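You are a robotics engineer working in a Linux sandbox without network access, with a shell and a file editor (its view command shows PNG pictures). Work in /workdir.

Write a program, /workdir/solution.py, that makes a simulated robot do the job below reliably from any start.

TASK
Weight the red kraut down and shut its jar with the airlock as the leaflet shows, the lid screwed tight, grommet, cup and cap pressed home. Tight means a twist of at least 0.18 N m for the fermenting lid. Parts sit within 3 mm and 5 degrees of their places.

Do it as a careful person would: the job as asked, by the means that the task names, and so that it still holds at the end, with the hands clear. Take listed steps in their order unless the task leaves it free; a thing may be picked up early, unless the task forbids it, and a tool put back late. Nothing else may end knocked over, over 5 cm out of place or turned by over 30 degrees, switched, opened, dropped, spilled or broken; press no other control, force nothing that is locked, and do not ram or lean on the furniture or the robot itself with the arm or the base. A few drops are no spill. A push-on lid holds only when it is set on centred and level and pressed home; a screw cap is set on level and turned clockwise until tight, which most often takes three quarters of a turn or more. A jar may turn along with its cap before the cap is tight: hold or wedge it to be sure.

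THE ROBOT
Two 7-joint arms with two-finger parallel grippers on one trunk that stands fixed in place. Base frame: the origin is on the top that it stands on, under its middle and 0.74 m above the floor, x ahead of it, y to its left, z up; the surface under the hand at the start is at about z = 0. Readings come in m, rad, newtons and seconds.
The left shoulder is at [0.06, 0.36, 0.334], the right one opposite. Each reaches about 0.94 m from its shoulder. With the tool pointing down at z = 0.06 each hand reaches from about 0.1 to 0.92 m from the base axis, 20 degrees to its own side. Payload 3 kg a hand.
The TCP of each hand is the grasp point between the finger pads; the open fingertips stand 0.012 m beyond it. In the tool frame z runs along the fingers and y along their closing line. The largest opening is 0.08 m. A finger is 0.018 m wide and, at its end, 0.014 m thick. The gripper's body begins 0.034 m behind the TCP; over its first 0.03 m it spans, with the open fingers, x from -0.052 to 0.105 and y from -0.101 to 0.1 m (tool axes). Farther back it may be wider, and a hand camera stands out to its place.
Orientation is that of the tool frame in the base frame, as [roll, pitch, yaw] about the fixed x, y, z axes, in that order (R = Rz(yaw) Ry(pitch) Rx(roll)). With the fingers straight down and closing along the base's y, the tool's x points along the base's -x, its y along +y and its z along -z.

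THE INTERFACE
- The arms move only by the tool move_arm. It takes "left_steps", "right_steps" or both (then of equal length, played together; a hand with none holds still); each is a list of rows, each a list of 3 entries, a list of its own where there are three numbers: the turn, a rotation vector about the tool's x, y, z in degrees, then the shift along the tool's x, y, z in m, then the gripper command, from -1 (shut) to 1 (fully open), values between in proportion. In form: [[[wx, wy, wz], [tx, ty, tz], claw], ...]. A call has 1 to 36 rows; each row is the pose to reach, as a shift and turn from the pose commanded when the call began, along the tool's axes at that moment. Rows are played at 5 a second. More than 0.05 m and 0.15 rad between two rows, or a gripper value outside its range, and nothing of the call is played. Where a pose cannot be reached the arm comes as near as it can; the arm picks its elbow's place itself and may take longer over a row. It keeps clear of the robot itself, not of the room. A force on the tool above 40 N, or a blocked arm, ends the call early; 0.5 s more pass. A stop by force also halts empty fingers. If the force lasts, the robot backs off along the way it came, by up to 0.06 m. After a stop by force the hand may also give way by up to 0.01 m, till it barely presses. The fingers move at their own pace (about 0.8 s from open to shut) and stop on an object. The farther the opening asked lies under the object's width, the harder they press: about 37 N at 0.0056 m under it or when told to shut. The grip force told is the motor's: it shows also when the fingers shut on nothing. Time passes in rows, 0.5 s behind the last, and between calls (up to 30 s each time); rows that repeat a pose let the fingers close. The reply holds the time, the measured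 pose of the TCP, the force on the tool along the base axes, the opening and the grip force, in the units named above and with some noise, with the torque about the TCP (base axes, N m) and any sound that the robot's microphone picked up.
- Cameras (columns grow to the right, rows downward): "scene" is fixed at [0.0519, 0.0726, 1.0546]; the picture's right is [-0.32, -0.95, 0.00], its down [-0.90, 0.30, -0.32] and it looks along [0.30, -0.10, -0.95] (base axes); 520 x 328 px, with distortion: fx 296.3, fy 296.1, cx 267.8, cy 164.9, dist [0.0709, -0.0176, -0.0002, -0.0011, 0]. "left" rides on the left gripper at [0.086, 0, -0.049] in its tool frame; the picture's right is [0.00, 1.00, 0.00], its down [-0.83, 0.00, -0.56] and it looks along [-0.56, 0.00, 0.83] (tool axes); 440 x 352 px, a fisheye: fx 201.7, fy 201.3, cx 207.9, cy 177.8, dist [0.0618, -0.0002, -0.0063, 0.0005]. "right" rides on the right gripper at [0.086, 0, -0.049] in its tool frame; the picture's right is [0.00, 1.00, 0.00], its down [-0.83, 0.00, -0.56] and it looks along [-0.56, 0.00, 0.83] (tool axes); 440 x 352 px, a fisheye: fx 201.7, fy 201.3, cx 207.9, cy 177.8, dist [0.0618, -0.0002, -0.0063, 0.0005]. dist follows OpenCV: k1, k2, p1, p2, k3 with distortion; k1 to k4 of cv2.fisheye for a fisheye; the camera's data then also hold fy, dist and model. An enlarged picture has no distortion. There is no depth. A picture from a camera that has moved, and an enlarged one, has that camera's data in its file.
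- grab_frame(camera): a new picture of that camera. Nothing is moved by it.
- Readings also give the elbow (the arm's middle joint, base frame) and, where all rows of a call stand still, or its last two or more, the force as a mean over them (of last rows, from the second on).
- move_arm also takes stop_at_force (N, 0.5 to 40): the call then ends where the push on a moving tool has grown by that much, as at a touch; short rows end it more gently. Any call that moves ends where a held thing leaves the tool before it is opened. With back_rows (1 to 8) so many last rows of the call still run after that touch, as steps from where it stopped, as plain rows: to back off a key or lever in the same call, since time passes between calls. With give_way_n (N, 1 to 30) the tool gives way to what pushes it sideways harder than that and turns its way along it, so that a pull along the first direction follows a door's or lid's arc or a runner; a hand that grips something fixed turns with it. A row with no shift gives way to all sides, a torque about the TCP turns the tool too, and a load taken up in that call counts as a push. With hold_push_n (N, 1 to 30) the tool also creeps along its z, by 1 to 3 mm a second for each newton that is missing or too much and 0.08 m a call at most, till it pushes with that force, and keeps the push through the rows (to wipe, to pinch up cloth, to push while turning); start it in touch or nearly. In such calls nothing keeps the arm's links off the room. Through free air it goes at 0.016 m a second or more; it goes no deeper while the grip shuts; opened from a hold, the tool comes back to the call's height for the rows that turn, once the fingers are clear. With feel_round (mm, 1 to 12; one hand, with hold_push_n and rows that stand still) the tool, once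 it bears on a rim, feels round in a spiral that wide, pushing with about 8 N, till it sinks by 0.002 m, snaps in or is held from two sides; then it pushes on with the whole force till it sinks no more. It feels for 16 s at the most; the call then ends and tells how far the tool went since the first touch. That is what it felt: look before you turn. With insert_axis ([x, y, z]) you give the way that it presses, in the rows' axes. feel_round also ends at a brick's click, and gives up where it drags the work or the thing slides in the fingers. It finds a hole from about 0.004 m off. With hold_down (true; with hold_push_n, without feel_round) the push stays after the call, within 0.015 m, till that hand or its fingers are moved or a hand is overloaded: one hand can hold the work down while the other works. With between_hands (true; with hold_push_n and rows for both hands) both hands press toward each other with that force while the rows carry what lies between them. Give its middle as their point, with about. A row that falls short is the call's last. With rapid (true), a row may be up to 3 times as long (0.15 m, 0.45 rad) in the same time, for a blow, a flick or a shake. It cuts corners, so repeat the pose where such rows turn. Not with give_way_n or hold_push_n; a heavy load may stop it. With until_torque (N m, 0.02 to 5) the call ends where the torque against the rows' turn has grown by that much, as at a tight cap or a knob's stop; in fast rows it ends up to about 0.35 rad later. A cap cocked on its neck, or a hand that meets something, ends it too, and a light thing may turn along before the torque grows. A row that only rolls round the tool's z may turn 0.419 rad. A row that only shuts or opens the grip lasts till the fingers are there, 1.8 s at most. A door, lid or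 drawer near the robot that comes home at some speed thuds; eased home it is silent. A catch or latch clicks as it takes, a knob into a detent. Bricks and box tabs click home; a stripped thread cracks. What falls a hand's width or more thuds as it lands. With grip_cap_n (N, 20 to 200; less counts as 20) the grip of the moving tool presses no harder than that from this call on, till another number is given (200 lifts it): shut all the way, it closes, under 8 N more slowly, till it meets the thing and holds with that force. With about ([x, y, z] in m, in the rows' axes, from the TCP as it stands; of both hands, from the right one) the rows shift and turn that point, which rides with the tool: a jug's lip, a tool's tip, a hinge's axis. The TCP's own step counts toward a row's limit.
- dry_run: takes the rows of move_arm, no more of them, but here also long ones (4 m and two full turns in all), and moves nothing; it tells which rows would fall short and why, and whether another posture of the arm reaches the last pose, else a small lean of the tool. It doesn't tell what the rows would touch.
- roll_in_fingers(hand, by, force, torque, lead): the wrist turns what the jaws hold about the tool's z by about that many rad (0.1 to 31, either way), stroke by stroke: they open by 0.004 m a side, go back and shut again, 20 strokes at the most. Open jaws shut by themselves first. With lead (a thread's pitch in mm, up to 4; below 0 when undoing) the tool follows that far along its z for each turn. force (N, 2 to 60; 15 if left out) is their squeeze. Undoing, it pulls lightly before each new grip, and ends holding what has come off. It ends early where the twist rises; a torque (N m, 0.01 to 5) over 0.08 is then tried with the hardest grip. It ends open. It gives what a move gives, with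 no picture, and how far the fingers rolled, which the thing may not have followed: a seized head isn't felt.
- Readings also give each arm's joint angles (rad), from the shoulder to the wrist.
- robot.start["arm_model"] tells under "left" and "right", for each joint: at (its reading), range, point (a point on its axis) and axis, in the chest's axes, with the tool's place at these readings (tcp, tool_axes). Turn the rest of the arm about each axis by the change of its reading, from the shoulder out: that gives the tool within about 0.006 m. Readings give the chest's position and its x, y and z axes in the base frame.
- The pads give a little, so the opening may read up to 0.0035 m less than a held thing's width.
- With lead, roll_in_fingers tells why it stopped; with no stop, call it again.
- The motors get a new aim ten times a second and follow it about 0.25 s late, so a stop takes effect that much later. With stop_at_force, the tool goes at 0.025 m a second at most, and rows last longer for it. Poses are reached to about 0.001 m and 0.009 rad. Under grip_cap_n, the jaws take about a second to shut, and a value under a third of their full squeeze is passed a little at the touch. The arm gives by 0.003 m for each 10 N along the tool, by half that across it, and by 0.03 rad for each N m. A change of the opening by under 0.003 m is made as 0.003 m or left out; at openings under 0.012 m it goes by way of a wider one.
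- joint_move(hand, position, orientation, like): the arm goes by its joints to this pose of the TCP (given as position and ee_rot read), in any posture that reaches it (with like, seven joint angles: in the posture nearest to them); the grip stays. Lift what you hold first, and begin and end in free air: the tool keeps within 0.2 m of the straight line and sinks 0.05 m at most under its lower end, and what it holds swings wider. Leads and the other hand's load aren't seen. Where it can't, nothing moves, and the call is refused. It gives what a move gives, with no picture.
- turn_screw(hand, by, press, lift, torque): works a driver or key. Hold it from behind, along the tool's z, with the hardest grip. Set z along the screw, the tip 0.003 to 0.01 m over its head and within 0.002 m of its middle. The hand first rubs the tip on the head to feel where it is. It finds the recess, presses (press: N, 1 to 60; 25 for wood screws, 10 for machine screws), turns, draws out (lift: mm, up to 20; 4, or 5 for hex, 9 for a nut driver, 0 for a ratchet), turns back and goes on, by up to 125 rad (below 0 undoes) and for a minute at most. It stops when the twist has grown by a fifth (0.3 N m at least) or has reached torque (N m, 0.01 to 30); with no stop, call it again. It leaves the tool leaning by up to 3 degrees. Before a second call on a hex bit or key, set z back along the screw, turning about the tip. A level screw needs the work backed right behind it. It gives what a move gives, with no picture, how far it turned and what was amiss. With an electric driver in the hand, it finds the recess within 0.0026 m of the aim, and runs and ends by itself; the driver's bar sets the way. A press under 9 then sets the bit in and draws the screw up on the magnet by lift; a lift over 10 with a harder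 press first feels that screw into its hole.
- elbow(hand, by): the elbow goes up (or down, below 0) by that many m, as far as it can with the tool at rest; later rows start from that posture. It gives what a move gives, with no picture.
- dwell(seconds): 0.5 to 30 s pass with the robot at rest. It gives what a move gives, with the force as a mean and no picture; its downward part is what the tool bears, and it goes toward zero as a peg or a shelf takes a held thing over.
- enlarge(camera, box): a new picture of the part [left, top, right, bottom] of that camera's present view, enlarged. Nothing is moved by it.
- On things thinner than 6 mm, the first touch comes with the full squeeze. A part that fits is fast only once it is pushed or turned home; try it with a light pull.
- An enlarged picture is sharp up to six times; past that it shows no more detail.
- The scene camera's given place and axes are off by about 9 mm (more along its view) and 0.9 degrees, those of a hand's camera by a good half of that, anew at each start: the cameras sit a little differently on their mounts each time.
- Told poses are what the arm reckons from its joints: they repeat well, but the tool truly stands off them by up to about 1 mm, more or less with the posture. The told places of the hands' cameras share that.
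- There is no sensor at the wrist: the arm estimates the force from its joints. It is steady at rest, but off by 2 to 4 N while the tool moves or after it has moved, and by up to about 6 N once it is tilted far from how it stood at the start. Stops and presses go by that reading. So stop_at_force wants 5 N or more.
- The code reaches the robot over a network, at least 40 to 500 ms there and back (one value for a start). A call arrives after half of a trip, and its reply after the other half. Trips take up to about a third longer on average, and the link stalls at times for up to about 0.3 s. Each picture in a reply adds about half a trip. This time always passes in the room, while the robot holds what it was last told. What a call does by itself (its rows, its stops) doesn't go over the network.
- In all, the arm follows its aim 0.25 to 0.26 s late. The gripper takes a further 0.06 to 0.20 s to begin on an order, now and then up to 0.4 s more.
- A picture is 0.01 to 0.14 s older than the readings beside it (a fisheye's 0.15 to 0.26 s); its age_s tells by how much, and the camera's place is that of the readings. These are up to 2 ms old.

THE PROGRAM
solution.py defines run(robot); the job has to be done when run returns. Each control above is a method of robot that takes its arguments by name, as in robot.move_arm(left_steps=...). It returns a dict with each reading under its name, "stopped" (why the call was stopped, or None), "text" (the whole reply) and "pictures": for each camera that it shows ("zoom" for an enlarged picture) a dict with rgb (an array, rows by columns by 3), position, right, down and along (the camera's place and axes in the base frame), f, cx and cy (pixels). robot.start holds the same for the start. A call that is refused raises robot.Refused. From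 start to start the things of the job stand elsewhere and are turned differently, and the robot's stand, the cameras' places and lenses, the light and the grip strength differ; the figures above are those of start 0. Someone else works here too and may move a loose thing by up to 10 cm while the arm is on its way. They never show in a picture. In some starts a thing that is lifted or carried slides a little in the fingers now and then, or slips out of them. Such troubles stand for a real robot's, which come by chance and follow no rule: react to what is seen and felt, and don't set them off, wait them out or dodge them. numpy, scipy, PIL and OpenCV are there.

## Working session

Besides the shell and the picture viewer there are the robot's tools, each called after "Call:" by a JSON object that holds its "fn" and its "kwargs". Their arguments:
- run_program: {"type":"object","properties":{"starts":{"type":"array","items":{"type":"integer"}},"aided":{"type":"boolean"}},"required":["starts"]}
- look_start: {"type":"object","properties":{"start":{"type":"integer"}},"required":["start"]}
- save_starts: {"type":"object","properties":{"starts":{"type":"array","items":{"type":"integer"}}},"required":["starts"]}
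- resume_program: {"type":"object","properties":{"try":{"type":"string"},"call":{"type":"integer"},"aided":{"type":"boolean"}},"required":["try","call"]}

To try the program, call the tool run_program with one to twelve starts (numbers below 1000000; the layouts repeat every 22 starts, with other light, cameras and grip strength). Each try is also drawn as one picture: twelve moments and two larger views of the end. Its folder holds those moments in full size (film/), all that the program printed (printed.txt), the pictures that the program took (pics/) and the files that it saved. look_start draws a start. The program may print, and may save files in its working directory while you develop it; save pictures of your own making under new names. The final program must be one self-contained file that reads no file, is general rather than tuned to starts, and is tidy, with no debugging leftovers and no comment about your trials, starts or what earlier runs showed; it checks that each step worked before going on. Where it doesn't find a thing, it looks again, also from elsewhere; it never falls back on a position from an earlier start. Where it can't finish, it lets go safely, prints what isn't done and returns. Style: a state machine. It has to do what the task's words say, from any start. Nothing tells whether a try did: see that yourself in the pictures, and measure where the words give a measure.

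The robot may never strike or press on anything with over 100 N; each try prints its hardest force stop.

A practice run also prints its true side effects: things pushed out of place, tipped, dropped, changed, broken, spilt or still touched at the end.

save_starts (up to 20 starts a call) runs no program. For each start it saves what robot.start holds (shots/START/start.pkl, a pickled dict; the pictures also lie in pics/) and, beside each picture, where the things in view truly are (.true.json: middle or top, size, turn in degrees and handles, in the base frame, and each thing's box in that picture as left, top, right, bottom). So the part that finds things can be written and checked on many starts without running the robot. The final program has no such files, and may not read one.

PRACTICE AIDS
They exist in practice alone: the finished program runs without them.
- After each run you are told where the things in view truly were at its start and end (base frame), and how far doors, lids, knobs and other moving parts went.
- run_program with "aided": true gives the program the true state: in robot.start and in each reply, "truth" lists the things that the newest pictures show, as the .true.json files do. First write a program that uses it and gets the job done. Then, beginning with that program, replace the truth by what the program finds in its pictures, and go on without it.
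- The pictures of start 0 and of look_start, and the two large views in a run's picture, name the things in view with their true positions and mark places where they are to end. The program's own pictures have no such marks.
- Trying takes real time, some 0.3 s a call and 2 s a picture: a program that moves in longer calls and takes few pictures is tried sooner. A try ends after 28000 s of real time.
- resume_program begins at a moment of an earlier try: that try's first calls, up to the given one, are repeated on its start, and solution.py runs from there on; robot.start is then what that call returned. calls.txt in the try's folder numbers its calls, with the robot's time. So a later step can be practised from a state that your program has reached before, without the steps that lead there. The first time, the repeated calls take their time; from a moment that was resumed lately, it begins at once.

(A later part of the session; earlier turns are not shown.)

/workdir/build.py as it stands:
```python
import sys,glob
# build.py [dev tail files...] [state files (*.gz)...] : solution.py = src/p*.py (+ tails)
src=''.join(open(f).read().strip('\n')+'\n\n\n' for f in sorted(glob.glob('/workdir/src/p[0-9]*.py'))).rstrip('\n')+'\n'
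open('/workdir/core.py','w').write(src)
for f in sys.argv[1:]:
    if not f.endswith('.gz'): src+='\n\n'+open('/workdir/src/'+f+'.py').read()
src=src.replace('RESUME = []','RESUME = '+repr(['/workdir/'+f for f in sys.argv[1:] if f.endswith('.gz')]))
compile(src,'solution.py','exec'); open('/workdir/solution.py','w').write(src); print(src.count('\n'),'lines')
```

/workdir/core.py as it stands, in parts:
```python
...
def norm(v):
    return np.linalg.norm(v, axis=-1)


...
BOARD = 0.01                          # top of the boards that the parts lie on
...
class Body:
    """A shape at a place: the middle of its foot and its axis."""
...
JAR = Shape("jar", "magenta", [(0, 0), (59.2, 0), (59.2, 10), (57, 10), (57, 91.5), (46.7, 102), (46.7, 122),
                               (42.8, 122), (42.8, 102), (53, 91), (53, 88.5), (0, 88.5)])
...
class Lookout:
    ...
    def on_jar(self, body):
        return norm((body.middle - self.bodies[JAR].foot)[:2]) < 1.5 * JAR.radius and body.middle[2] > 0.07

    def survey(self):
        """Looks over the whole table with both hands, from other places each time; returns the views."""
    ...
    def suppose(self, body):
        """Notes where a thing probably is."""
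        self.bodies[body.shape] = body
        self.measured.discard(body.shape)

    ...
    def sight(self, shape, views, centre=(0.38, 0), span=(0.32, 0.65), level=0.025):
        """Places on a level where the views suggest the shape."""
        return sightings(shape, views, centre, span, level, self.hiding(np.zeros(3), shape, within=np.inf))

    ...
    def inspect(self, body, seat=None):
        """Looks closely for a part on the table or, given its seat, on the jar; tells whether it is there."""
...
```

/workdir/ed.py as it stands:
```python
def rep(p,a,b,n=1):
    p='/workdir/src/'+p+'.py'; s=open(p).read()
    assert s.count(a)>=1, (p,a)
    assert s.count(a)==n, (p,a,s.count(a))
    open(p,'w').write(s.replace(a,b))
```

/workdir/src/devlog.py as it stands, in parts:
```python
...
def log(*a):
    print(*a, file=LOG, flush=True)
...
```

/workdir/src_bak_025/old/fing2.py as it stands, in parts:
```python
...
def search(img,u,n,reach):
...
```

```bash
cd /workdir && python3 - <<'E'
import sys; sys.path.insert(0,'/workdir')
from ed import rep
rep('p5_lookout', """            for place in self.sight(shape, views)[:1]:
                if shape not in self.bodies or norm(self.bodies[shape].middle - place) > 0.03:
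                    self.suppose(Body(shape, [*place[:2], BOARD]))
""", """            old = self.bodies.get(shape)
            for place in self.sight(shape, views)[:1]:
                if not old or (norm(old.middle - place) > 0.03 and not self.on_jar(old)):
                    self.suppose(Body(shape, [*place[:2], BOARD]))
""")
rep('p5_lookout', """        if last and self.inspect(last):
            return
        self.bodies.pop(shape, None)
        known = self.bodies[JAR].foot
        for place in self.sight(shape, self.survey()):
            if self.inspect(Body(shape, [*place[:2], BOARD])):
                return
""", """        with contextlib.suppress(NoWay):
            if last and self.inspect(last):
                return
        self.bodies.pop(shape, None)
        known = self.bodies[JAR].foot
        for place in self.sight(shape, self.survey()):
            with contextlib.suppress(NoWay):
                if self.inspect(Body(shape, [*place[:2], BOARD])):
                    return
""")
E
python3 build.py devlog; cat src/p2b_find.py
```

```text
2008 lines
# ---------------------------------------------------------------- finding and measuring

def stiffness(shift_spread, turn_degrees, axes=np.eye(3)):
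    """Prior rows for a fit: how far a body may shift along, and turn about, the given axes."""
    spreads = np.r_[np.broadcast_to(shift_spread, 3), np.radians(np.broadcast_to(turn_degrees, 3))]
    return np.kron(np.eye(2), axes.T) / spreads[:, None]


LOOSE = stiffness([0.03, 0.03, 0.005], 12)
STANDING = stiffness([0.01, 0.01, 0.0007], 0.3)


def seen_edges(body, view, others):
    """The body's edge points that the view shows, with their pixels, normals and slopes."""
    points, tangents = body.edges(view.eye, max(6 / view.scale(body.middle), 0.001))
    keep = np.isinf(body.first_hit(points, unit(view.eye - points), 0.0005)) & view.sees(points, others)
    return (points[keep], *view.normals(points[keep], tangents[keep]))


def outline_misses(body, view, pixels, normals, reach):
    """For edge points on the body's outline, the offset to where its colour ends, and how clearly."""
    inside = [np.isfinite(body.first_hit(view.eye[None], view.rays(pixels + side * normals))) for side in (-1, 1)]
    offsets = np.linspace(-1.5, 1.5, 37) * max(reach, 4)
    sums = np.cumsum(profiles(view.likeness(body.shape.colour), pixels, normals, offsets), 1)
    drop = (2 * sums[:, 5:-5] - sums[:, :-10] - sums[:, 10:]) / 5 * (1.0 * inside[0] - inside[1])[:, None]
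    return peaks(np.maximum(drop, 0), (offsets[5:-5] + offsets[6:-4]) / 2)


def fit(body, views, prior, reaches, others=()):
    """The body moved onto its edges in the views: by colour while the reach is long, then by contrast."""
    start = body
    for reach in MM * np.array(reaches):
        rows, misses, weights = [np.zeros((0, 6))], [[]], [[]]
        for view in views:
            points, pixels, normals, slope = seen_edges(body, view, others)
            scale = view.scale(body.middle)
            if len(points) < 8:
                continue
            if reach > 0.0026:
                miss, strength = outline_misses(body, view, pixels, normals, reach * scale)
                weight = ramp(strength, 0.15, 0.5)
            else:
                miss, strength = nearest_edges(view.rgb, pixels, normals, max(reach * scale, 1.5))
                weight = ramp(strength, 3, 20)
            rows.append(np.c_[slope, np.cross(points - body.middle, slope)] / scale)
            misses.append(miss / scale)
            weights.append(weight * 30 / max(len(points), 60))
        drift = np.r_[body.middle - start.middle, np.cross(start.axis, body.axis)]
        step = robust_step(np.vstack(rows), np.concatenate(misses), reach / 3, prior, drift, np.concatenate(weights))[0]
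        body = Body.around(body.shape, body.middle + step[:3], Rotation.from_rotvec(step[3:]).apply(body.axis))
    return body


FAR, NEAR, FINE = (14, 10, 7, 4, 3), (5, 3), (2, 1.4, 1, 0.7, 0.6)


def slide(body, views, span, others=(), axes=(X, Y)):
    """The body shifted along two axes, by up to span, to where its edges meet the most in the views."""
    while span > 0.0015:
        step = max(span / 12, 0.0004)
        offsets = grid(*[spaced(-span, span, step)] * 2) @ np.array(axes)
        score = -1e-3 * norm(offsets)
        for view in views:
            points, _, normals, _ = seen_edges(body, view, others)
            if len(points):
                pick = slice(None, None, len(points) // 120 + 1)
                pixels = view.pixels(points[pick] + offsets[:, None])
                score = score + view.edge_strength(pixels, normals[pick], 0.5 * step * view.scale(body.middle)).mean(1)
        body, span = body.moved(shift(offsets[score.argmax()])), step
    return body


def evidence(body, views, others=()):
    """Length of the body's edges that the views confirm, and of all that they ought to show."""
    found = total = 1e-6
    for view in views:
        _, pixels, normals, _ = seen_edges(body, view, others)
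        scale = view.scale(body.middle)
        if len(pixels):
            slack = max(0.0005 * scale, 1)
            miss, strength = nearest_edges(view.rgb, pixels, normals, 2.5 * slack)
            found += (ramp(strength, 3, 12) * ramp(abs(miss), 1.5 * slack, 0.7 * slack)).sum() * max(6 / scale, 0.001)
            total += len(pixels) * max(6 / scale, 0.001)
    return found, total


def merit(body, views, others):
    """Length of confirmed edge, less a share of all that ought to show."""
    return np.dot(evidence(body, views, others), [1, -0.3])


def overlap(body, views, others=()):
    """How well the body's silhouette and the patch of its colour cover each other, from 0 to 1."""
    both = either = 1e-6
    for view in views:
        sight = body.middle - view.eye
        fan = grid(*[np.linspace(-1.15, 1.15, 36) * body.shape.reach] * 2) @ np.array(across(unit(sight)))
        rays = unit(sight + fan[norm(fan) < 1.15 * body.shape.reach])
        depth = body.first_hit(view.eye[None], rays)
        points = view.eye + rays * np.where(np.isfinite(depth), depth, norm(sight) + 0.1)[:, None]
        like, on = view.at(view.likeness(body.shape.colour), points), np.isfinite(depth)
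        seen = view.sees(points, others)
        both, either = both + (like * on)[seen].sum(), either + np.maximum(like, on)[seen].sum()
    return both / either * (either > 20)


def confirmed(body, views, others=()):
    found, total = evidence(body, views, others)
    return found / total > 0.45 and total > 0.02 and (body.shape is JAR or overlap(body, views, others) > 0.25)


def measure(body, views, prior, others=(), span=0.008, axes=(X, Y)):
    """A body that is about where it is thought to be, fitted to the views; None if they don't bear it out."""
    best = fit(body, views, prior, FINE, others)
    if np.divide(*evidence(best, views, others)) < 0.8:
        starts = slide(body, views, span, others, axes), fit(body, views, prior, NEAR, others)
        fits = [best] + [fit(start, views, prior, FINE, others) for start in starts]
        best = max(fits, key=lambda fitted: merit(fitted, views, others))
    return best if confirmed(best, views, others) else None


def colour_share(views, points, colour, others):
    """For each point, how well it passes for the colour, as a mean over the views that show it."""
    seen = np.array([view.sees(points, others) for view in views])
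    like = np.array([view.at(view.likeness(colour), points) for view in views])
    return (like * seen).sum(0) / np.maximum(seen.sum(0), 1)


def sightings(shape, views, centre, span, height, others=()):
    """Places on a level, the likeliest first, where the views show a patch of the shape's colour and size."""
    step = 0.003
    xs, ys = (np.arange(middle - half, middle + half, step) for middle, half in zip(centre, np.broadcast_to(span, 2)))
    points = grid(xs, ys, [height])
    inner, outer = {JAR: (0, 0.04), SEAL: (0.038, 0.048)}.get(shape, (0, shape.radius))
    beyond = outer + 0.006 if shape in (JAR, SEAL) else shape.reach + 0.004
    radius = norm(grid(*[np.arange(-30, 31) * step] * 2)).reshape(61, 61)
    kernel = 0
    for sign, ring in ((1, (radius >= inner) & (radius < outer)), (-1, abs(radius - beyond - 0.005) < 0.005),
                       (-0.5, radius < inner - 0.008)):
        kernel = kernel + sign * ring / max(ring.sum(), 1)
    mean = colour_share(views, points, shape.colour, others).reshape(len(xs), len(ys))
    score = cv2.filter2D(mean, -1, kernel, borderType=cv2.BORDER_CONSTANT).ravel()
    places = []
    while len(places) < 4 and score.max() > 0.12:
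        places.append(points[score.argmax()])
        score[norm(points - places[-1]) < max(shape.reach, 0.025)] = 0
    return places


def identify(shape, views, place, others, levels):
    """How a loose part lies near a place, on something between two levels.

    Returns the best fit, and by what length of edge it beats those that point another way."""
    def resting(axis, level):
        body = Body.around(shape, place, axis)
        return body.moved(shift(UP * (level - body.lowest())))

    sideways = [turn(UP, np.radians(yaw)) @ turn(Y, np.radians(tilt)) @ UP
                for tilt in shape.lies for yaw in range(0, 360, 30)]
    rough = [fit(resting(axis, np.mean(levels)), views, LOOSE, FAR, others) for axis in [UP, -UP, *sideways]]
    rough.sort(key=lambda body: -overlap(body, views, others))
    guesses = [Body.around(shape, body.middle, body.axis * sign) for body in rough[:3] for sign in (1, -1)]
    guesses += [resting(UP * sign, level) for sign in (1, -1) for level in spaced(*levels, 0.012)]
    scored = []
    for guess in guesses:
        body = fit(slide(guess, views, 0.015, others), views, LOOSE, FINE, others)
        found, total = evidence(body, views, others)
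        afloat = max(abs(body.lowest() - np.clip(body.lowest(), *levels)) - 0.004, 0) / 0.01
        afloat += max(min(abs(body.tilt - [0, 90, 180, *shape.lies])) - 22, 0) / 15
        girth = 2 * np.pi * shape.radius * len(views)
        scored.append((found - 0.4 * total + girth * (overlap(body, views, others) - 0.5 * afloat), body))
    best, body = max(scored, key=lambda entry: entry[0])
    return body, best - max((score for score, rival in scored if rival.axis @ body.axis < 0.7), default=0)


class Leaflet:
    """The leaflet, a wedge that leans away from the robot: the middle of its front edge, and its turn."""

    HALF_WIDTH, DEPTH, HEIGHT, SETBACK = 0.21, 0.193, 0.265, 0.15

    def __init__(self, x, y, yaw):
        self.frame = pose(turn(UP, yaw), [x, y, 0])

    @classmethod
    def find(cls, views):
        """The pose at which the face is white inside its lower edge and its sides, and not outside."""
        up_face = unit([cls.SETBACK, 0, cls.HEIGHT])
        along, rising = spaced(-0.19, 0.19, 0.02)[:, None] * Y, spaced(0.02, 0.14, 0.02)[:, None] * up_face
        rim = np.vstack([along, rising + Y * cls.HALF_WIDTH, rising - Y * cls.HALF_WIDTH])
        inward = np.repeat([up_face, -Y, Y], [len(along), len(rising), len(rising)], 0)
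        best = np.array([0.48, 0, 0])
        for span, step in (([0.14, 0.3, 0.12], [0.01, 0.02, 0.06]), ([0.012, 0.024, 0.06], [0.003, 0.004, 0.015])):
            trials = best + grid(*(spaced(-half, half, size) for half, size in zip(span, step)))
            frames = pose(turn(UP, trials[:, 2]), trials * [1, 1, 0])
            score = 0
            for view, sign in itertools.product(views, (1, -1)):
                points = carry(frames, rim + sign * inward * 1.5 * step[0]).reshape(-1, 3)
                white = (view.at(view.likeness("paper"), points) - 0.5) * view.sees(points)
                score = score + sign * white.reshape(len(trials), -1).mean(1)
            best = trials[score.argmax()]
        return cls(*best) if score.max() > 0.1 * len(views) else None

    def first_hit(self, origins, directions):
        normal = self.frame[:3, :3] @ unit([-self.HEIGHT, 0, self.SETBACK])
        t = (self.frame[:3, 3] - origins) @ normal / (directions @ normal + 1e-9)
        _, y, z = carry(inverse(self.frame), origins + directions * t[:, None]).T
        return np.where((t > 0) & (abs(y) < self.HALF_WIDTH + 0.005) & (z > 0) & (z < self.HEIGHT), t, np.inf)

    def points(self):
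        front = grid([0], spaced(-self.HALF_WIDTH, self.HALF_WIDTH, 0.012), spaced(0, self.HEIGHT, 0.012))
        back = front + np.outer(self.DEPTH - (self.DEPTH - self.SETBACK) * front[:, 2] / self.HEIGHT, X)
        front = front + np.outer(self.SETBACK * front[:, 2] / self.HEIGHT, X)
        return carry(self.frame, np.vstack([front, back, (front + back) / 2]))


class Ground:
    """The height of what covers the table, cell by cell: the boards, and cloth that lies about."""

    CELL, CORNER, CLOTH = 0.003, np.array([0, -0.81]), 0.075

    def __init__(self, views, others):
        self.heights = np.zeros((230, 500), np.float32)
        self.cells = grid(*map(np.arange, self.heights.shape)) * self.CELL + self.CORNER
        for colour, level, top in (("wood", BOARD, BOARD), ("blue", 0.03, self.CLOTH)):
            share = colour_share(views, np.c_[self.cells, np.full(len(self.cells), level)], colour, others)
            patches = np.uint8(share > 0.5).reshape(self.heights.shape)
            for operation, size in ((cv2.MORPH_OPEN, 3), (cv2.MORPH_CLOSE, 17), (cv2.MORPH_OPEN, 7)):
                patches = cv2.morphologyEx(patches, operation, np.ones((size, size)))
            for outline in cv2.findContours(patches, cv2.RETR_EXTERNAL, cv2.CHAIN_APPROX_SIMPLE)[0]:
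                if cv2.contourArea(outline) * self.CELL ** 2 > 0.01:
                    corners = cv2.boxPoints(cv2.minAreaRect(outline)) if colour == "wood" else cv2.convexHull(outline)
                    cv2.fillConvexPoly(self.heights, np.rint(corners).astype(np.int32), top)
        inward = cv2.distanceTransform(np.uint8(self.heights > 2 * BOARD), cv2.DIST_L2, 3) * self.CELL
        self.heights = cv2.dilate(np.minimum(self.heights, 2 * BOARD + 1.2 * inward), np.ones((3, 3)))

    def level(self, points):
        index = np.rint((points[..., :2] - self.CORNER) / self.CELL).astype(int)
        return self.heights[tuple(np.moveaxis(np.clip(index, 0, np.array(self.heights.shape) - 1), -1, 0))]

    def gap(self, points):
        return (points[..., 2] - self.level(points)).min(-1)

    def points(self):
        points = np.c_[self.cells, self.heights.ravel()]
        return points[points[:, 2] > 2 * BOARD][::7]
```

Call:
{"fn": "run_program", "kwargs": {"starts": [13,15,16,18,19,22,39,23], "aided": true}}

```text
start 13: the program ran to its end; ended at 1036 s after 687 calls; force stops 0; side effects: none; picture: runs/027_start13/film.png
truly, at the start (base frame, m): kraut jar middle [0.346, -0.001, 0.061], turned -68.0 degrees; pickling weight middle [0.343, 0.322, 0.024], turned -128.0 degrees; jar seal middle [0.395, 0.19, 0.015], turned -90.0 degrees; airlock bell middle [0.377, -0.131, 0.029], turned -108.0 degrees; fermenting lid middle [0.265, -0.192, 0.03], turned 9.0 degrees; rubber grommet middle [0.275, -0.296, 0.02], turned -177.0 degrees; airlock cup middle [0.433, -0.135, 0.028], turned 146.0 degrees; airlock cap middle [0.422, -0.244, 0.023], turned -86.0 degrees; kraut jar leaflet middle [0.579, 0.052, 0.133], turned -89.0 degrees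; kraut jar parts board middle [0.315, -0.23, 0.015], turned -90.0 degrees; kraut jar parts board middle [0.315, 0.23, 0.005], turned -90.0 degrees
truly, at the end (base frame, m): kraut jar middle [0.347, -0.001, 0.061], turned -67.0 degrees; packing disc middle [0.347, 0.0, 0.103], turned -58.0 degrees; pickling weight middle [0.347, -0.001, 0.106], turned -124.0 degrees; airlock bell middle [0.347, -0.002, 0.191], turned -62.0 degrees; fermenting lid middle [0.347, -0.001, 0.129], turned -157.0 degrees; rubber grommet middle [0.347, -0.002, 0.149], turned -159.0 degrees; airlock cup middle [0.347, -0.002, 0.174], turned 38.0 degrees; airlock cap middle [0.347, -0.002, 0.204], turned -65.0 degrees; blue t-shirt middle [0.285, -0.566, 0.028], its own corners (two of the hem, then the upper outer ends) [[0.222, -0.548, 0.002], [0.251, -0.635, 0.002], [0.281, -0.662, 0.001], [0.241, -0.484, 0.001]], the middle of its top edge [0.385, -0.587, 0.002], 20% lying open; kraut jar parts board middle [0.315, -0.23, 0.015], turned -90.0 degrees; kraut jar parts board middle [0.315, 0.23, 0.005], turned -90.0 degrees
packing disc: it slipped out of the fingers
weight: it slipped out of the fingers
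grommet: the fingers did not close on it
grommet: the fingers did not close on it
Done: the kraut is weighted down and the jar is shut with its airlock.
calls 687 cpu 109

start 15: the program ran to its end; ended at 1118 s after 787 calls; force stops 0; side effects: none; picture: runs/027_start15/film.png
truly, at the start (base frame, m): kraut jar middle [0.289, -0.025, 0.061], turned -99.0 degrees; packing disc middle [0.173, 0.256, 0.025], turned 166.0 degrees; pickling weight middle [0.383, 0.208, 0.024], turned -69.0 degrees; jar seal middle [0.381, 0.343, 0.015], turned 102.0 degrees; airlock bell middle [0.387, -0.131, 0.029], turned -93.0 degrees; fermenting lid middle [0.256, -0.313, 0.03], turned -18.0 degrees; rubber grommet middle [0.438, -0.174, 0.02], turned 124.0 degrees; airlock cup middle [0.324, -0.155, 0.028], turned 138.0 degrees; airlock cap middle [0.386, -0.339, 0.023], turned -141.0 degrees; kraut jar leaflet middle [0.583, -0.046, 0.133], turned -92.0 degrees; kraut jar parts board middle [0.314, -0.233, 0.015], turned -90.0 degrees; blue t-shirt middle [0.285, -0.566, 0.028], its own corners (two of the hem, then the upper outer ends) [[0.222, -0.548, 0.002], [0.251, -0.635, 0.002], [0.281, -0.662, 0.001], [0.241, -0.484, 0.001]], the middle of its top edge [0.385, -0.587, 0.002], 20% lying open
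truly, at the end (base frame, m): kraut jar middle [0.292, -0.026, 0.061], turned -100.0 degrees; packing disc middle [0.292, -0.026, 0.103], turned -159.0 degrees; pickling weight middle [0.292, -0.025, 0.106], turned -84.0 degrees; fermenting lid middle [0.292, -0.026, 0.128], turned 89.0 degrees; rubber grommet middle [0.292, -0.026, 0.148], turned 155.0 degrees; airlock cup middle [0.292, -0.026, 0.174], turned -29.0 degrees; airlock cap middle [0.292, -0.026, 0.204], turned -120.0 degrees; blue t-shirt middle [0.285, -0.566, 0.028], its own corners (two of the hem, then the upper outer ends) [[0.222, -0.548, 0.002], [0.251, -0.635, 0.002], [0.281, -0.662, 0.001], [0.241, -0.484, 0.001]], the middle of its top edge [0.385, -0.587, 0.002], 20% lying open; kraut jar parts board middle [0.295, 0.278, 0.005], turned -86.0 degrees; kraut jar parts board middle [0.314, -0.233, 0.015], turned -90.0 degrees
cap: it does not sit as it should
cap: it is stuck where it is
cap: it does not sit as it should
cap: it is stuck where it is
Done: the kraut is weighted down and the jar is shut with its airlock.
calls 787 cpu 115

start 16: the program ran to its end; ended at 1008 s after 709 calls; force stops 0; side effects: none; picture: runs/027_start16/film.png
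truly, at the start (base frame, m): kraut jar middle [0.342, -0.111, 0.061], turned -15.0 degrees; packing disc middle [0.163, 0.124, 0.025], turned -23.0 degrees; pickling weight middle [0.321, 0.238, 0.024], turned -53.0 degrees; jar seal middle [0.365, 0.08, 0.015], turned -66.0 degrees; airlock bell middle [0.446, -0.431, 0.029], turned -176.0 degrees; fermenting lid middle [0.24, -0.3, 0.03], turned -90.0 degrees; rubber grommet middle [0.262, -0.434, 0.02], turned -68.0 degrees; airlock cup middle [0.364, -0.245, 0.028], turned -170.0 degrees; airlock cap middle [0.345, -0.418, 0.023], turned -96.0 degrees; kraut jar leaflet middle [0.577, -0.052, 0.133], turned -90.0 degrees; blue t-shirt middle [0.285, -0.666, 0.028], its own corners (two of the hem, then the upper outer ends) [[0.222, -0.648, 0.002], [0.251, -0.735, 0.002], [0.281, -0.762, 0.001], [0.241, -0.584, 0.001]], the middle of its top edge [0.385, -0.687, 0.002], 20% lying open; kraut jar parts board middle [0.315, -0.33, 0.015], turned -90.0 degrees
truly, at the end (base frame, m): kraut jar middle [0.343, -0.111, 0.061], turned -14.0 degrees; airlock bell middle [0.343, -0.111, 0.191], turned -126.0 degrees; fermenting lid middle [0.343, -0.111, 0.128], turned 112.0 degrees; rubber grommet middle [0.343, -0.112, 0.149], turned -149.0 degrees; airlock cup middle [0.343, -0.112, 0.174], turned -34.0 degrees; airlock cap middle [0.343, -0.112, 0.204], turned 154.0 degrees; kraut jar parts board middle [0.315, -0.33, 0.015], turned -90.0 degrees; blue t-shirt middle [0.285, -0.666, 0.028], its own corners (two of the hem, then the upper outer ends) [[0.222, -0.648, 0.002], [0.251, -0.735, 0.002], [0.281, -0.762, 0.001], [0.241, -0.584, 0.001]], the middle of its top edge [0.385, -0.687, 0.002], 20% lying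 open
Done: the kraut is weighted down and the jar is shut with its airlock.
calls 709 cpu 116

start 18: the program ran to its end; ended at 814 s after 584 calls; force stops 0; side effects: none; picture: runs/027_start18/film.png
truly, at the start (base frame, m): kraut jar middle [0.279, 0.009, 0.061], turned -114.0 degrees; packing disc middle [0.243, 0.167, 0.025], turned -153.0 degrees; pickling weight middle [0.334, 0.309, 0.024], turned -58.0 degrees; jar seal middle [0.38, 0.194, 0.015], turned -86.0 degrees; airlock bell middle [0.405, -0.231, 0.029], turned 176.0 degrees; fermenting lid middle [0.253, -0.194, 0.03], turned 156.0 degrees; rubber grommet middle [0.263, -0.298, 0.02], turned -169.0 degrees; airlock cup middle [0.38, -0.148, 0.028], turned -171.0 degrees; airlock cap middle [0.447, -0.299, 0.023], turned -49.0 degrees; kraut jar leaflet middle [0.579, 0.055, 0.133], turned -89.0 degrees; kraut jar parts board middle [0.298, 0.228, 0.005], turned -86.0 degrees
truly, at the end (base frame, m): kraut jar middle [0.28, 0.008, 0.061], turned -114.0 degrees; airlock bell middle [0.28, 0.008, 0.191], turned -164.0 degrees; fermenting lid middle [0.28, 0.008, 0.128], turned -6.0 degrees; rubber grommet middle [0.28, 0.008, 0.149], turned -105.0 degrees; airlock cup middle [0.28, 0.008, 0.174], turned -7.0 degrees; airlock cap middle [0.28, 0.008, 0.204], turned -29.0 degrees; blue t-shirt middle [0.285, -0.566, 0.028], its own corners (two of the hem, then the upper outer ends) [[0.222, -0.548, 0.002], [0.251, -0.635, 0.002], [0.281, -0.662, 0.001], [0.241, -0.484, 0.001]], the middle of its top edge [0.385, -0.587, 0.002], 20% lying open; kraut jar parts board middle [0.315, -0.23, 0.015], turned -90.0 degrees; kraut jar parts board middle [0.298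, 0.228, 0.005], turned -86.0 degrees
Done: the kraut is weighted down and the jar is shut with its airlock.
calls 584 cpu 88

start 19: the program ran to its end; ended at 850 s after 601 calls; force stops 0; side effects: none; picture: runs/027_start19/film.png
truly, at the start (base frame, m): kraut jar middle [0.257, 0.022, 0.061], turned 147.0 degrees; packing disc middle [0.173, 0.223, 0.025], turned -176.0 degrees; pickling weight middle [0.286, 0.249, 0.024], turned -102.0 degrees; jar seal middle [0.393, 0.318, 0.015], turned 177.0 degrees; airlock bell middle [0.37, -0.306, 0.029], turned -109.0 degrees; fermenting lid middle [0.284, -0.151, 0.03], turned 128.0 degrees; rubber grommet middle [0.403, -0.137, 0.02], turned 83.0 degrees; airlock cup middle [0.478, -0.333, 0.024], turned 32.0 degrees; airlock cap middle [0.449, -0.262, 0.023], turned 57.0 degrees; kraut jar leaflet middle [0.57, 0.0, 0.133], turned -90.0 degrees; kraut jar parts board middle [0.294, 0.238, 0.005], turned -90.0 degrees; kraut jar parts board middle [0.315, -0.23, 0.015], turned -90.0 degrees; blue t-shirt middle [0.285, -0.566, 0.028], its own corners (two of the hem, then the upper outer ends) [[0.222, -0.548, 0.002], [0.251, -0.635, 0.002], [0.281, -0.662, 0.001], [0.241, -0.484, 0.001]], the middle of its top edge [0.385, -0.587, 0.002], 20% lying open
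truly, at the end (base frame, m): kraut jar middle [0.258, 0.021, 0.061], turned 148.0 degrees; airlock bell middle [0.257, 0.021, 0.191], turned -69.0 degrees; fermenting lid middle [0.258, 0.021, 0.128], turned -45.0 degrees; rubber grommet middle [0.258, 0.021, 0.148], turned 67.0 degrees; airlock cup middle [0.258, 0.021, 0.174], turned 79.0 degrees; airlock cap middle [0.258, 0.021, 0.204], turned 26.0 degrees; blue t-shirt middle [0.285, -0.566, 0.028], its own corners (two of the hem, then the upper outer ends) [[0.222, -0.548, 0.002], [0.251, -0.635, 0.002], [0.281, -0.662, 0.001], [0.241, -0.484, 0.001]], the middle of its top edge [0.385, -0.587, 0.002], 20% lying open; kraut jar parts board middle [0.294, 0.238, 0.005], turned -90.0 degrees; kraut jar parts board middle [0.315, -0.23, 0.015], turned -90.0 degrees
cup: the jar is not found
Done: the kraut is weighted down and the jar is shut with its airlock.
calls 601 cpu 90

start 22: the program ran to its end; ended at 1196 s after 792 calls; force stops 1, the hardest at 40 N; side effects: none; picture: runs/027_start22/film.png
truly, at the start (base frame, m): kraut jar middle [0.203, -0.033, 0.061], turned 104.0 degrees; packing disc middle [0.189, 0.237, 0.025], turned -22.0 degrees; pickling weight middle [0.391, 0.299, 0.024], turned 140.0 degrees; jar seal middle [0.381, 0.149, 0.015], turned 173.0 degrees; airlock bell middle [0.321, -0.121, 0.029], turned 38.0 degrees; fermenting lid middle [0.274, -0.221, 0.03], turned 113.0 degrees; rubber grommet middle [0.257, -0.387, 0.01], turned 78.0 degrees; airlock cup middle [0.391, -0.134, 0.028], turned -114.0 degrees; airlock cap middle [0.405, -0.231, 0.023], turned 75.0 degrees; kraut jar leaflet middle [0.57, 0.0, 0.133], turned -90.0 degrees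; blue t-shirt middle [0.285, -0.566, 0.028], its own corners (two of the hem, then the upper outer ends) [[0.222, -0.548, 0.002], [0.251, -0.635, 0.002], [0.281, -0.662, 0.001], [0.241, -0.484, 0.001]], the middle of its top edge [0.385, -0.587, 0.002], 20% lying open; kraut jar parts board middle [0.315, -0.23, 0.015], turned -90.0 degrees
truly, at the end (base frame, m): kraut jar middle [0.205, -0.035, 0.061], turned 89.0 degrees; packing disc middle [0.205, -0.035, 0.103], turned -15.0 degrees; airlock bell middle [0.205, -0.035, 0.191], turned 103.0 degrees; fermenting lid middle [0.205, -0.035, 0.128], turned -64.0 degrees; rubber grommet middle [0.205, -0.035, 0.148], turned -70.0 degrees; airlock cup middle [0.205, -0.035, 0.174], turned 37.0 degrees; airlock cap middle [0.205, -0.035, 0.204], turned 74.0 degrees; blue t-shirt middle [0.285, -0.566, 0.028], its own corners (two of the hem, then the upper outer ends) [[0.222, -0.548, 0.002], [0.251, -0.635, 0.002], [0.281, -0.662, 0.001], [0.241, -0.484, 0.001]], the middle of its top edge [0.385, -0.587, 0.002], 20% lying open; kraut jar parts board middle [0.315, 0.23, 0.005], turned -90.0 degrees; kraut jar parts board middle [0.315, -0.23, 0.015], turned -90.0 degrees
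weight: it slipped out of the fingers
weight: it is no longer where it was
grommet: the fingers did not close on it
grommet: the fingers did not close on it
Done: the kraut is weighted down and the jar is shut with its airlock.
calls 792 cpu 149

start 39: the program ran to its end; ended at 979 s after 681 calls; force stops 1, the hardest at 40 N; side effects: none; picture: runs/027_start39/film.png
truly, at the start (base frame, m): kraut jar middle [0.234, -0.01, 0.061], turned 124.0 degrees; packing disc middle [0.215, 0.145, 0.025], turned -19.0 degrees; pickling weight middle [0.317, 0.329, 0.024], turned 35.0 degrees; jar seal middle [0.346, 0.153, 0.015], turned -97.0 degrees; airlock bell middle [0.441, -0.189, 0.029], turned 80.0 degrees; fermenting lid middle [0.24, -0.2, 0.03], turned -90.0 degrees; rubber grommet middle [0.269, -0.381, 0.01], turned 73.0 degrees; airlock cup middle [0.402, -0.161, 0.028], turned -77.0 degrees; airlock cap middle [0.455, -0.312, 0.023], turned -13.0 degrees; kraut jar leaflet middle [0.583, -0.016, 0.133], turned -91.0 degrees; blue t-shirt middle [0.285, -0.566, 0.028], its own corners (two of the hem, then the upper outer ends) [[0.222, -0.548, 0.002], [0.251, -0.635, 0.002], [0.281, -0.662, 0.001], [0.241, -0.484, 0.001]], the middle of its top edge [0.385, -0.587, 0.002], 20% lying open; kraut jar parts board middle [0.315, -0.23, 0.015], turned -90.0 degrees; kraut jar parts board middle [0.309, 0.235, 0.005], turned -90.0 degrees
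truly, at the end (base frame, m): kraut jar middle [0.236, -0.014, 0.061], turned 118.0 degrees; packing disc middle [0.236, -0.014, 0.103], turned -2.0 degrees; pickling weight middle [0.236, -0.013, 0.106], turned 74.0 degrees; airlock bell middle [0.236, -0.014, 0.191], turned 70.0 degrees; fermenting lid middle [0.236, -0.014, 0.128], turned 70.0 degrees; rubber grommet middle [0.236, -0.014, 0.148], turned -5.0 degrees; airlock cup middle [0.236, -0.014, 0.174], turned -17.0 degrees; airlock cap middle [0.236, -0.014, 0.204], turned -13.0 degrees; blue t-shirt middle [0.285, -0.566, 0.028], its own corners (two of the hem, then the upper outer ends) [[0.222, -0.548, 0.002], [0.251, -0.635, 0.002], [0.281, -0.662, 0.001], [0.241, -0.484, 0.001]], the middle of its top edge [0.385, -0.587, 0.002], 20% lying open; kraut jar parts board middle [0.309, 0.235, 0.005], turned -90.0 degrees; kraut jar parts board middle [0.315, -0.23, 0.015], turned -90.0 degrees
Done: the kraut is weighted down and the jar is shut with its airlock.
calls 681 cpu 103

start 23: the program ran to its end; ended at 1170 s after 737 calls; force stops 0; side effects: none; picture: runs/027_start23/film.png
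truly, at the start (base frame, m): kraut jar middle [0.272, -0.041, 0.061], turned 98.0 degrees; packing disc middle [0.177, 0.197, 0.025], turned 3.0 degrees; pickling weight middle [0.278, 0.356, 0.021], turned 136.0 degrees; jar seal middle [0.376, 0.135, 0.015], turned 152.0 degrees; airlock bell middle [0.283, -0.312, 0.029], turned 122.0 degrees; fermenting lid middle [0.235, -0.216, 0.03], turned -89.0 degrees; rubber grommet middle [0.328, -0.31, 0.02], turned -25.0 degrees; airlock cup middle [0.434, -0.257, 0.028], turned -57.0 degrees; airlock cap middle [0.427, -0.324, 0.023], turned 166.0 degrees; kraut jar leaflet middle [0.582, 0.037, 0.133], turned -87.0 degrees; blue t-shirt middle [0.285, -0.566, 0.028], its own corners (two of the hem, then the upper outer ends) [[0.222, -0.548, 0.002], [0.251, -0.635, 0.002], [0.281, -0.662, 0.001], [0.241, -0.484, 0.001]], the middle of its top edge [0.385, -0.587, 0.002], 20% lying open
truly, at the end (base frame, m): kraut jar middle [0.273, -0.042, 0.061], turned 100.0 degrees; packing disc middle [0.273, -0.042, 0.103], turned -57.0 degrees; airlock bell middle [0.273, -0.042, 0.191], turned 177.0 degrees; fermenting lid middle [0.273, -0.042, 0.128], turned 96.0 degrees; rubber grommet middle [0.273, -0.042, 0.148], turned -90.0 degrees; airlock cup middle [0.273, -0.042, 0.174], turned -27.0 degrees; airlock cap middle [0.273, -0.042, 0.204], turned -169.0 degrees; blue t-shirt middle [0.285, -0.566, 0.028], its own corners (two of the hem, then the upper outer ends) [[0.222, -0.548, 0.002], [0.251, -0.635, 0.002], [0.281, -0.662, 0.001], [0.241, -0.484, 0.001]], the middle of its top edge [0.385, -0.587, 0.002], 20% lying open; kraut jar parts board middle [0.311, -0.245, 0.015], turned -89.0 degrees; kraut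 jar parts board middle [0.315, 0.23, 0.005], turned -90.0 degrees
grommet: it is no longer where it was
Done: the kraut is weighted down and the jar is shut with its airlock.
calls 737 cpu 147
```

```bash
cd /workdir; cp -r src src_bak_027; awk '/== screw/{f=1} /== check/{f=0} f' runs/027_start22/log.txt | ./sq 150; grep -B3 -A2 "passed its limit" runs/027_start39/log.txt | ./sq 200;  grep -h "leant\|heard" runs/027_start*/log.txt | grep -o "heard: [a-z, ]*\|the [a-z ]* leant on something, up to [0-9]* N" | sort | uniq -c
```

```text
== screw lid cpu55 
 #298 t414 l join -> [203.1 -32.4 197.3] F[ 0. 0.5 -0.1] Tz0.00 w80.0 g0 
 F51 measure lid v[73] foot [203. -32.1 115.4] tilt 0.0 moved [-0.1 0.4 -0.1] 0.1deg q0.85 o0.95 err [ 0. -0.1 0.4] tilt 0 
 #302 t417 l move 3r c62 -> [203. -32.5 197.2] F[0.3 0.6 0.1] Tz0.02 w61.9 g0 
 #303 t418 l move 1r [-0.4 -0.1 24. ] c62 -> [202.7 -31.7 173.5] F[0.3 1.3 0.2] Tz-0.01 w61.9 g0 
 #305 t422 l move 12r [ 0. 0. 34.] c62 stop_at_force=6 -> [202.9 -32.5 147. ] F[-0.4 -0.2 1.2] Tz-0.03 w61.9 g0 TOUCH r11
 #306 t423 l move 3r c62 -> [202.9 -32.5 147. ] F[-0.7 0.2 1.2] Tz-0.01 w61.9 g0 
 #307 t424 l move 1r [-0. -0. -9.] c62 -> [202.9 -32.1 155.6] F[-1.5 0. -0.3] Tz0.01 w61.9 g0 
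 #308 t428 l move 14r [ -0. -0. -260.1] c62 -> [202.8 -31.9 155.8] F[0.2 0.4 0.7] Tz-0.21 w61.9 g0 
 #309 t429 l move 5r [ 0. -0. 14.] c62 stop_at_force=5 -> [202.9 -32. 146.7] F[-0.2 1.4 1.6] Tz0.03 w61.9 g0 TOUCH r5
 #310 t431 l move 3r c0 grip_cap_n=40 -> [203. -32. 146.7] F[-0.4 1. 1.1] Tz0.03 w48.0 g33 
 #312 t433 l move 1r [ 0. -0. 3.6] c0 -> [203. -32. 146.6] F[-1.9 5.3 11.1] Tz0.04 w48.0 g34 
 #314 t435 l move 1r [ 0. -0. 1.] c0 -> [203. -32.1 146.6] F[-2.5 6.1 13.5] Tz0.04 w48.0 g33 
 #315 t443 l move 35r [ 0. 0. 87.] [0. 0. 1.] c0 -> [203.1 -32.3 145.9] F[-2.1 6.8 16.7] Tz0.12 w48.0 g33 
 #318 t453 l move 35r [ 0. 0. 87.] [0. 0. 1.] c0 -> [203.2 -32.5 144.9] F[-0.7 6.1 15.9] Tz0.03 w48.0 g33 
 #321 t463 l move 35r [ 0. 0. 87.] [0. 0. 1.] c0 -> [203.2 -32.9 143.9] F[-3.1 2.9 14.8] Tz-0.06 w48.0 g33 
 #322 t465 l move 3r c62 -> [203.1 -32.8 144. ] F[-0.4 0.9 0.4] Tz-0.08 w61.9 g0 
 #323 t466 l move 1r [-0. -0. -9.] c62 -> [203.1 -31.9 148.4] F[-0.7 0.1 0.3] Tz-0.12 w61.9 g0 
 #324 t469 l move 14r [ -0. -0. -260.5] c62 -> [203. -32.3 148.2] F[1. 1.5 0.9] Tz-0.09 w61.9 g0 
 #325 t470 l move 5r [ 0. -0. 14.] c62 stop_at_force=5 -> [202.8 -32.4 144.1] F[-0.1 0.4 1.7] Tz-0.15 w61.9 g0 TOUCH r3
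 #326 t472 l move 3r c0 grip_cap_n=40 -> [202.9 -32.7 144.2] F[-0.3 -3.9 1.2] Tz-0.16 w46.9 g33 
 #328 t474 l move 1r [ 0. -0. 3.6] c0 -> [202.9 -32.7 144.1] F[-2.8 2. 13.7] Tz-0.16 w46.9 g33 
 #330 t486 l move 35r [ 0. 0. 87.] [0. 0. 1.] c0 -> [203.2 -32.3 143.2] F[-1.4 7.3 16.3] Tz-0.05 w46.9 g33 
 #333 t496 l move 35r [ 0. 0. 87.] [0. 0. 1.] c0 -> [203.6 -32.7 142. ] F[ 2.4 2.3 13. ] Tz-0.06 w46.9 g32 
 #335 t498 l move 1r [-0. 0. 0.8] c0 -> [203.6 -32.7 142. ] F[ 2.6 2. 12.7] Tz-0.05 w46.9 g32 
 #337 t500 l move 1r [-0. 0. 0.6] c0 -> [203.6 -32.7 142. ] F[ 1.8 3.2 16.2] Tz-0.11 w46.9 g33 
 #338 t508 l move 35r [ 0. 0. 87.] [0. 0. 1.] c0 -> [203.5 -32.9 141.1] F[ 1.3 3.8 15.5] Tz-0.06 w46.9 g33 
 #339 t510 l move 3r c62 -> [203.5 -33. 141.1] F[0.4 0.9 1. ] Tz-0.01 w61.9 g0 
 #340 t511 l move 1r [-0. -0. -9.] c62 -> [202.6 -31.9 144.5] F[0.5 0.9 0.6] Tz-0.04 w61.9 g0 
 #341 t515 l move 14r [ -0. -0. -260.5] c62 -> [203. -32. 145.5] F[0.5 1.5 0.6] Tz-0.08 w61.9 g0 
 #342 t516 l move 5r [ 0. -0. 14.] c62 stop_at_force=5 -> [202.9 -32.4 141.1] F[-0.1 1.7 0.7] Tz-0.15 w61.9 g0 TOUCH r4
 #343 t518 l move 3r c0 grip_cap_n=40 -> [203.1 -32.8 141.3] F[ 0.1 -3. -0.1] Tz-0.12 w47.5 g33 
 #345 t520 l move 1r [ 0. -0. 3.8] c0 -> [203.1 -32.8 141.2] F[-2.2 2. 11.1] Tz-0.09 w47.5 g33 
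 #347 t522 l move 1r [ 0. -0. 0.6] c0 -> [203.1 -32.8 141.2] F[-2.4 3.3 12.6] Tz-0.09 w47.5 g33 
 #348 t525 l move 35r [ 0. 0. 87.] [0. 0. 1.] c0 -> [203.1 -32.8 141. ] F[-0.1 0.8 1.8] Tz0.13 w47.5 g33 TORQUE r7
 #350 t527 l move 1r [0. 0. 3.5] c0 -> [203.1 -32.8 141. ] F[-1.8 5.7 12.8] Tz0.10 w47.5 g33 
 #352 t529 l move 1r [0. 0. 0.8] c0 -> [203.2 -32.8 141. ] F[-1.7 5.3 13.3] Tz0.07 w47.5 g33 
 #353 t532 l move 9r [ 0. 0. 12.] [0. 0. 0.1] c0 -> [203.3 -32.9 140.8] F[-3.3 9.1 19.6] Tz0.45 w47.5 g33 
 #356 t535 l move 1r [ 0. -0. 1.2] c0 -> [203.6 -33. 140.8] F[-3.4 6.8 16.2] Tz-0.26 w47.5 g33 
 #357 t536 l move 35r [ 0. 0. 87.] [0. 0. 1.] c0 -> [204.6 -34.3 140.8] F[-3.1 4.1 12.7] Tz0.03 w47.5 g32 stopped in row 5 (left hand): the force on t
 #359 t538 l move 1r [ 0. -0. 3.9] c0 -> [204.6 -34.5 140.8] F[-4.3 8. 21. ] Tz0.19 w47.5 g33 
 #361 t540 l move 1r [ 0. -0. 2.] c0 -> [204.6 -34.7 140.9] F[-4.5 11.9 25.4] Tz-0.14 w47.5 g33 
 #362 t541 l move 35r [ 0. 0. 87.] [0. 0. 1.] c0 -> [205. -34.5 140.9] F[-2.2 2.4 4.2] Tz-0.46 w47.5 g33 TORQUE r2
 #364 t543 l move 1r [-0. 0. 3.7] c0 -> [205.1 -34.6 140.9] F[-6. 10.2 21.8] Tz-0.35 w47.5 g33 
 #366 t545 l move 1r [ 0. -0. -1.1] c0 -> [205. -34.6 140.8] F[-0.7 5.3 10.9] Tz0.07 w47.5 g33 
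 #367 t549 l move 9r [ 0. 0. 12.] [0. 0. 0.1] c0 -> [204.1 -34.7 140.9] F[-4. 7.1 14. ] Tz0.32 w47.5 g33 
 #369 t551 l move 1r [-0. 0. 2.1] c0 -> [204.2 -34.8 140.9] F[-3.6 8.6 16.7] Tz-0.07 w47.5 g33 
 #371 t553 l move 1r [ 0. -0. -1.1] c0 -> [204. -34.8 140.8] F[-3.2 8. 14.8] Tz0.08 w47.5 g33 
 #372 t554 l move 35r [ 0. 0. 87.] [0. 0. 1.] c0 -> [204.4 -34.5 140.7] F[-0.8 4.1 2.5] Tz-0.22 w47.5 g33 TORQUE r2
 #374 t556 l move 1r [0. 0. 3.7] c0 -> [204.4 -34.5 140.7] F[-0.3 2.8 6. ] Tz-0.22 w47.5 g33 
 #376 t558 l move 1r [ 0. -0. -0.8] c0 -> [204.4 -34.7 140.8] F[-2.9 6.5 11.4] Tz-0.02 w47.5 g33 
 #377 t559 l move 9r [ 0. 0. 12.] [0. 0. 0.1] c0 -> [204.7 -34.4 140.8] F[0.8 3.2 3.3] Tz0.00 w47.5 g33 TORQUE r3
 #379 t561 l move 1r [ 0. -0. 3.6] c0 -> [204.7 -34.5 140.7] F[-2.3 5.7 13.1] Tz-0.35 w47.5 g33 
 #381 t563 l move 1r [ 0. -0. 0.8] c0 -> [204.7 -34.5 140.7] F[1.6 2.4 6.3] Tz-0.01 w47.5 g33 
 #382 t564 l move 9r [ 0. 0. 12.] [0. 0. 0.1] c0 -> [205. -34.4 140.8] F[-0.8 0.1 1.2] Tz-0.05 w47.5 g33 TORQUE r2
 FELT -0.2
 #383 t566 l move 3r c62 -> [204.9 -34.4 140.7] F[0. 0. 1.5] Tz-0.07 w61.5 g0 
 #384 t567 l move 3r [ 0. 0. -40.] c62 -> [204.1 -34.7 181. ] F[-0.2 0.5 0.4] Tz-0.11 w61.5 g0 
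 #385 t569 l move 3r c80 -> [204.2 -34.7 180.8] F[-0.3 0.6 0.8] Tz-0.12 w79.5 g0 
 #310 t427 l move 1r [-0. -0. 3.8] c0 -> [233.9 -10.2 144.2] F[-5.2 12.2 19.2] Tz0.05 w47.5 g27 
 #312 t436 l move 35r [ 0. 0. 87.] [0. 0. 1.] c0 -> [233.8 -10.7 143.2] F[-2.5 7.9 20. ] Tz0.01 w47.5 g27 
 #314 t438 l move 1r [ 0. -0. -1.9] c0 -> [233.9 -10.7 143.2] F[-3.1 1.4 9.6] Tz-0.12 w47.2 g27 
 #316 t440 l move 1r [-0. 0. 2.4] c0 -> [234. -10.7 143.2] F[ 1.4 -3.2 0.4] Tz-0.11 w47.2 g26 stopped in row 1 (left hand): the force on the tool passed its limit at 40 N 
 #317 t451 l move 35r [ 0. 0. 87.] [0. 0. 1.] c0 -> [234.1 -10.1 142.2] F[-3. 4.5 1.8] Tz-0.08 w47.2 g26 
 #319 t453 l move 1r [-0. -0. 3.4] c0 -> [234.1 -10.2 142.2] F[-5.2 9.4 13.3] Tz-0.12 w47.2 g26 
      1 heard: pop
      1 heard: pop 
     24 heard: snap
      1 heard: snap 
      1 heard: snap, pop
      1 the left wrist leant on something, up to 12 N
```

```bash
cd /workdir && cat > /tmp/scr.py <<'E'
import re,sys,glob
for f in sorted(glob.glob(f'runs/{sys.argv[1]}_start*/log.txt')):
    out=[]; on=False; last=''
    for l in open(f):
        if l.startswith('== '): on=l.startswith('== screw')
        if not on: continue
        if 'FELT' in l: out.append(l.strip())
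        if 'c0 grip_cap_n=40' in l: out.append('|')
        m=re.search(r'-> \[[^\]]* ([\d.]+) *\] F\[([^\]]*)\] Tz(\S+)',l)
        if 'until_torque' in l and m:
            a=re.search(r'\[ *-?0\. +-?0\. +([\d.]+)',l).group(1)
            r=re.search(r'stopped in row (\d+) \(\w+ hand\): the (\w+)',l)
            out.append(f"{a[:-1]}{'!'+r.group(2)[0]+r.group(1) if r else ''}({last}>{m.group(3)},z{m.group(1)[1:]})")
        if m: last=f"{float(m.group(2).split()[2]):.0f}N,{m.group(3)}"
    print(f.split('/')[1][4:],' '.join(out))
E
python3 /tmp/scr.py 027
```

```text
start13 | 87(13N,0.00>-0.04,z45.9) 87!t5(15N,-0.04>0.13,z45.8) 12(13N,0.16>0.07,z45.7) 87(13N,0.07>0.07,z44.7) | 87(13N,-0.01>-0.04,z44.) 87(14N,-0.04>0.02,z43.) 87(15N,-0.01>-0.05,z42.1) | 87!t10(14N,-0.04>0.11,z42.) 12(13N,0.09>0.03,z41.9) 87!t24(16N,-0.04>-0.04,z41.) 12!t2(13N,0.15>0.22,z41.) 12!t2(13N,0.11>0.11,z41.) FELT -0.0
start15 | 87(13N,0.28>0.07,z46.2) 87(13N,0.07>0.04,z45.2) 87(15N,0.04>-0.02,z44.2) | 87(11N,0.18>0.00,z43.4) 87!t12(16N,0.00>0.34,z43.) 12(14N,0.26>0.27,z42.9) 87(15N,0.27>0.06,z42.) | 87!t31(14N,0.03>-0.22,z42.2) 12!t3(12N,-0.17>-0.04,z42.) 12!t2(12N,0.28>-0.22,z41.8) FELT 0.8
start16 | 87(12N,0.09>0.21,z45.8) 87(13N,0.17>-0.08,z44.8) 87!t4(14N,-0.09>0.03,z44.8) 12!t9(13N,0.02>0.17,z44.7) 12(13N,0.16>-0.06,z44.5) | 87!t21(12N,-0.02>0.13,z43.9) 12(12N,0.16>-0.01,z43.8) 87!t26(14N,-0.03>0.11,z43.4) 12(13N,0.14>0.07,z43.3) 87(15N,0.07>-0.08,z42.) | 87(12N,0.08>0.20,z41.2) 87!t19(15N,0.17>0.02,z40.7) 12!t2(12N,0.04>0.10,z40.7) 12!t2(12N,0.11>0.02,z40.6) FELT -0.4
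start18 | 87(14N,0.01>0.04,z45.6) 87(16N,0.04>0.05,z44.6) 87(16N,0.05>-0.03,z43.7) | 87(13N,0.07>0.00,z42.9) 87(16N,-0.03>0.02,z41.8) 87(16N,0.02>-0.05,z40.9) | 87!t12(15N,0.03>-0.09,z41.8) 12!t2(14N,-0.18>-0.16,z41.8) 12!t3(14N,-0.08>0.09,z41.6) FELT 0.6
start19 | 87(14N,-0.09>-0.10,z45.5) 87(16N,-0.10>0.10,z44.3) 87(15N,0.10>0.03,z43.5) | 87(15N,0.00>-0.05,z42.5) 87(16N,-0.11>-0.15,z41.5) 87(14N,-0.15>-0.02,z40.6) | 87!t12(27N,-0.10>-0.26,z40.2) 12!t2(22N,-0.06>0.03,z40.1) 12!t3(18N,0.13>-0.43,z40.2) FELT -0.8
start22 | 87(14N,0.04>0.12,z45.9) 87(17N,0.12>0.03,z44.9) 87(16N,0.03>-0.06,z43.9) | 87(14N,-0.16>-0.05,z43.2) 87(16N,-0.05>-0.06,z42.) 87(16N,-0.11>-0.06,z41.1) | 87!t7(13N,-0.09>0.13,z41.) 12(13N,0.07>0.45,z40.8) 87!f5(16N,-0.26>0.03,z40.8) 87!t2(25N,-0.14>-0.46,z40.9) 12(11N,0.07>0.32,z40.9) 87!t2(15N,0.08>-0.22,z40.7) 12!t3(11N,-0.02>0.00,z40.8) 12!t2(6N,-0.01>-0.05,z40.8) FELT -0.2
start23 | 87(14N,0.05>0.01,z45.8) 87(14N,0.01>-0.05,z44.8) 87(12N,-0.06>-0.03,z44.) | 87(13N,0.09>-0.11,z42.9) 87(14N,-0.11>0.08,z41.9) 87(16N,0.08>-0.08,z41.) | 87!t3(12N,-0.12>0.06,z41.1) 12(16N,0.09>0.16,z40.9) 87!t5(15N,0.16>-0.13,z40.7) 12!t3(12N,-0.01>-0.06,z40.7) 12!t3(12N,0.04>-0.15,z40.6) FELT -0.4 | 87!t2(15N,0.04>-0.23,z41.5) 12!t3(13N,-0.23>-0.34,z41.5) 12!t2(13N,-0.36>-0.27,z41.4) FELT 0.4
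start39 | 87(14N,-0.28>-0.07,z45.9) 87(15N,-0.07>-0.05,z44.9) 87(14N,-0.05>0.01,z44.1) | 87(19N,0.05>0.01,z43.2) 87(0N,-0.11>-0.08,z42.2) 87!t35(13N,-0.12>0.15,z41.2) 12(17N,0.16>-0.05,z41.) | 87!t11(16N,0.10>0.04,z40.8) 12!t5(14N,0.05>0.02,z40.9) 12!t4(16N,-0.02>0.07,z40.9) FELT -0.1
```

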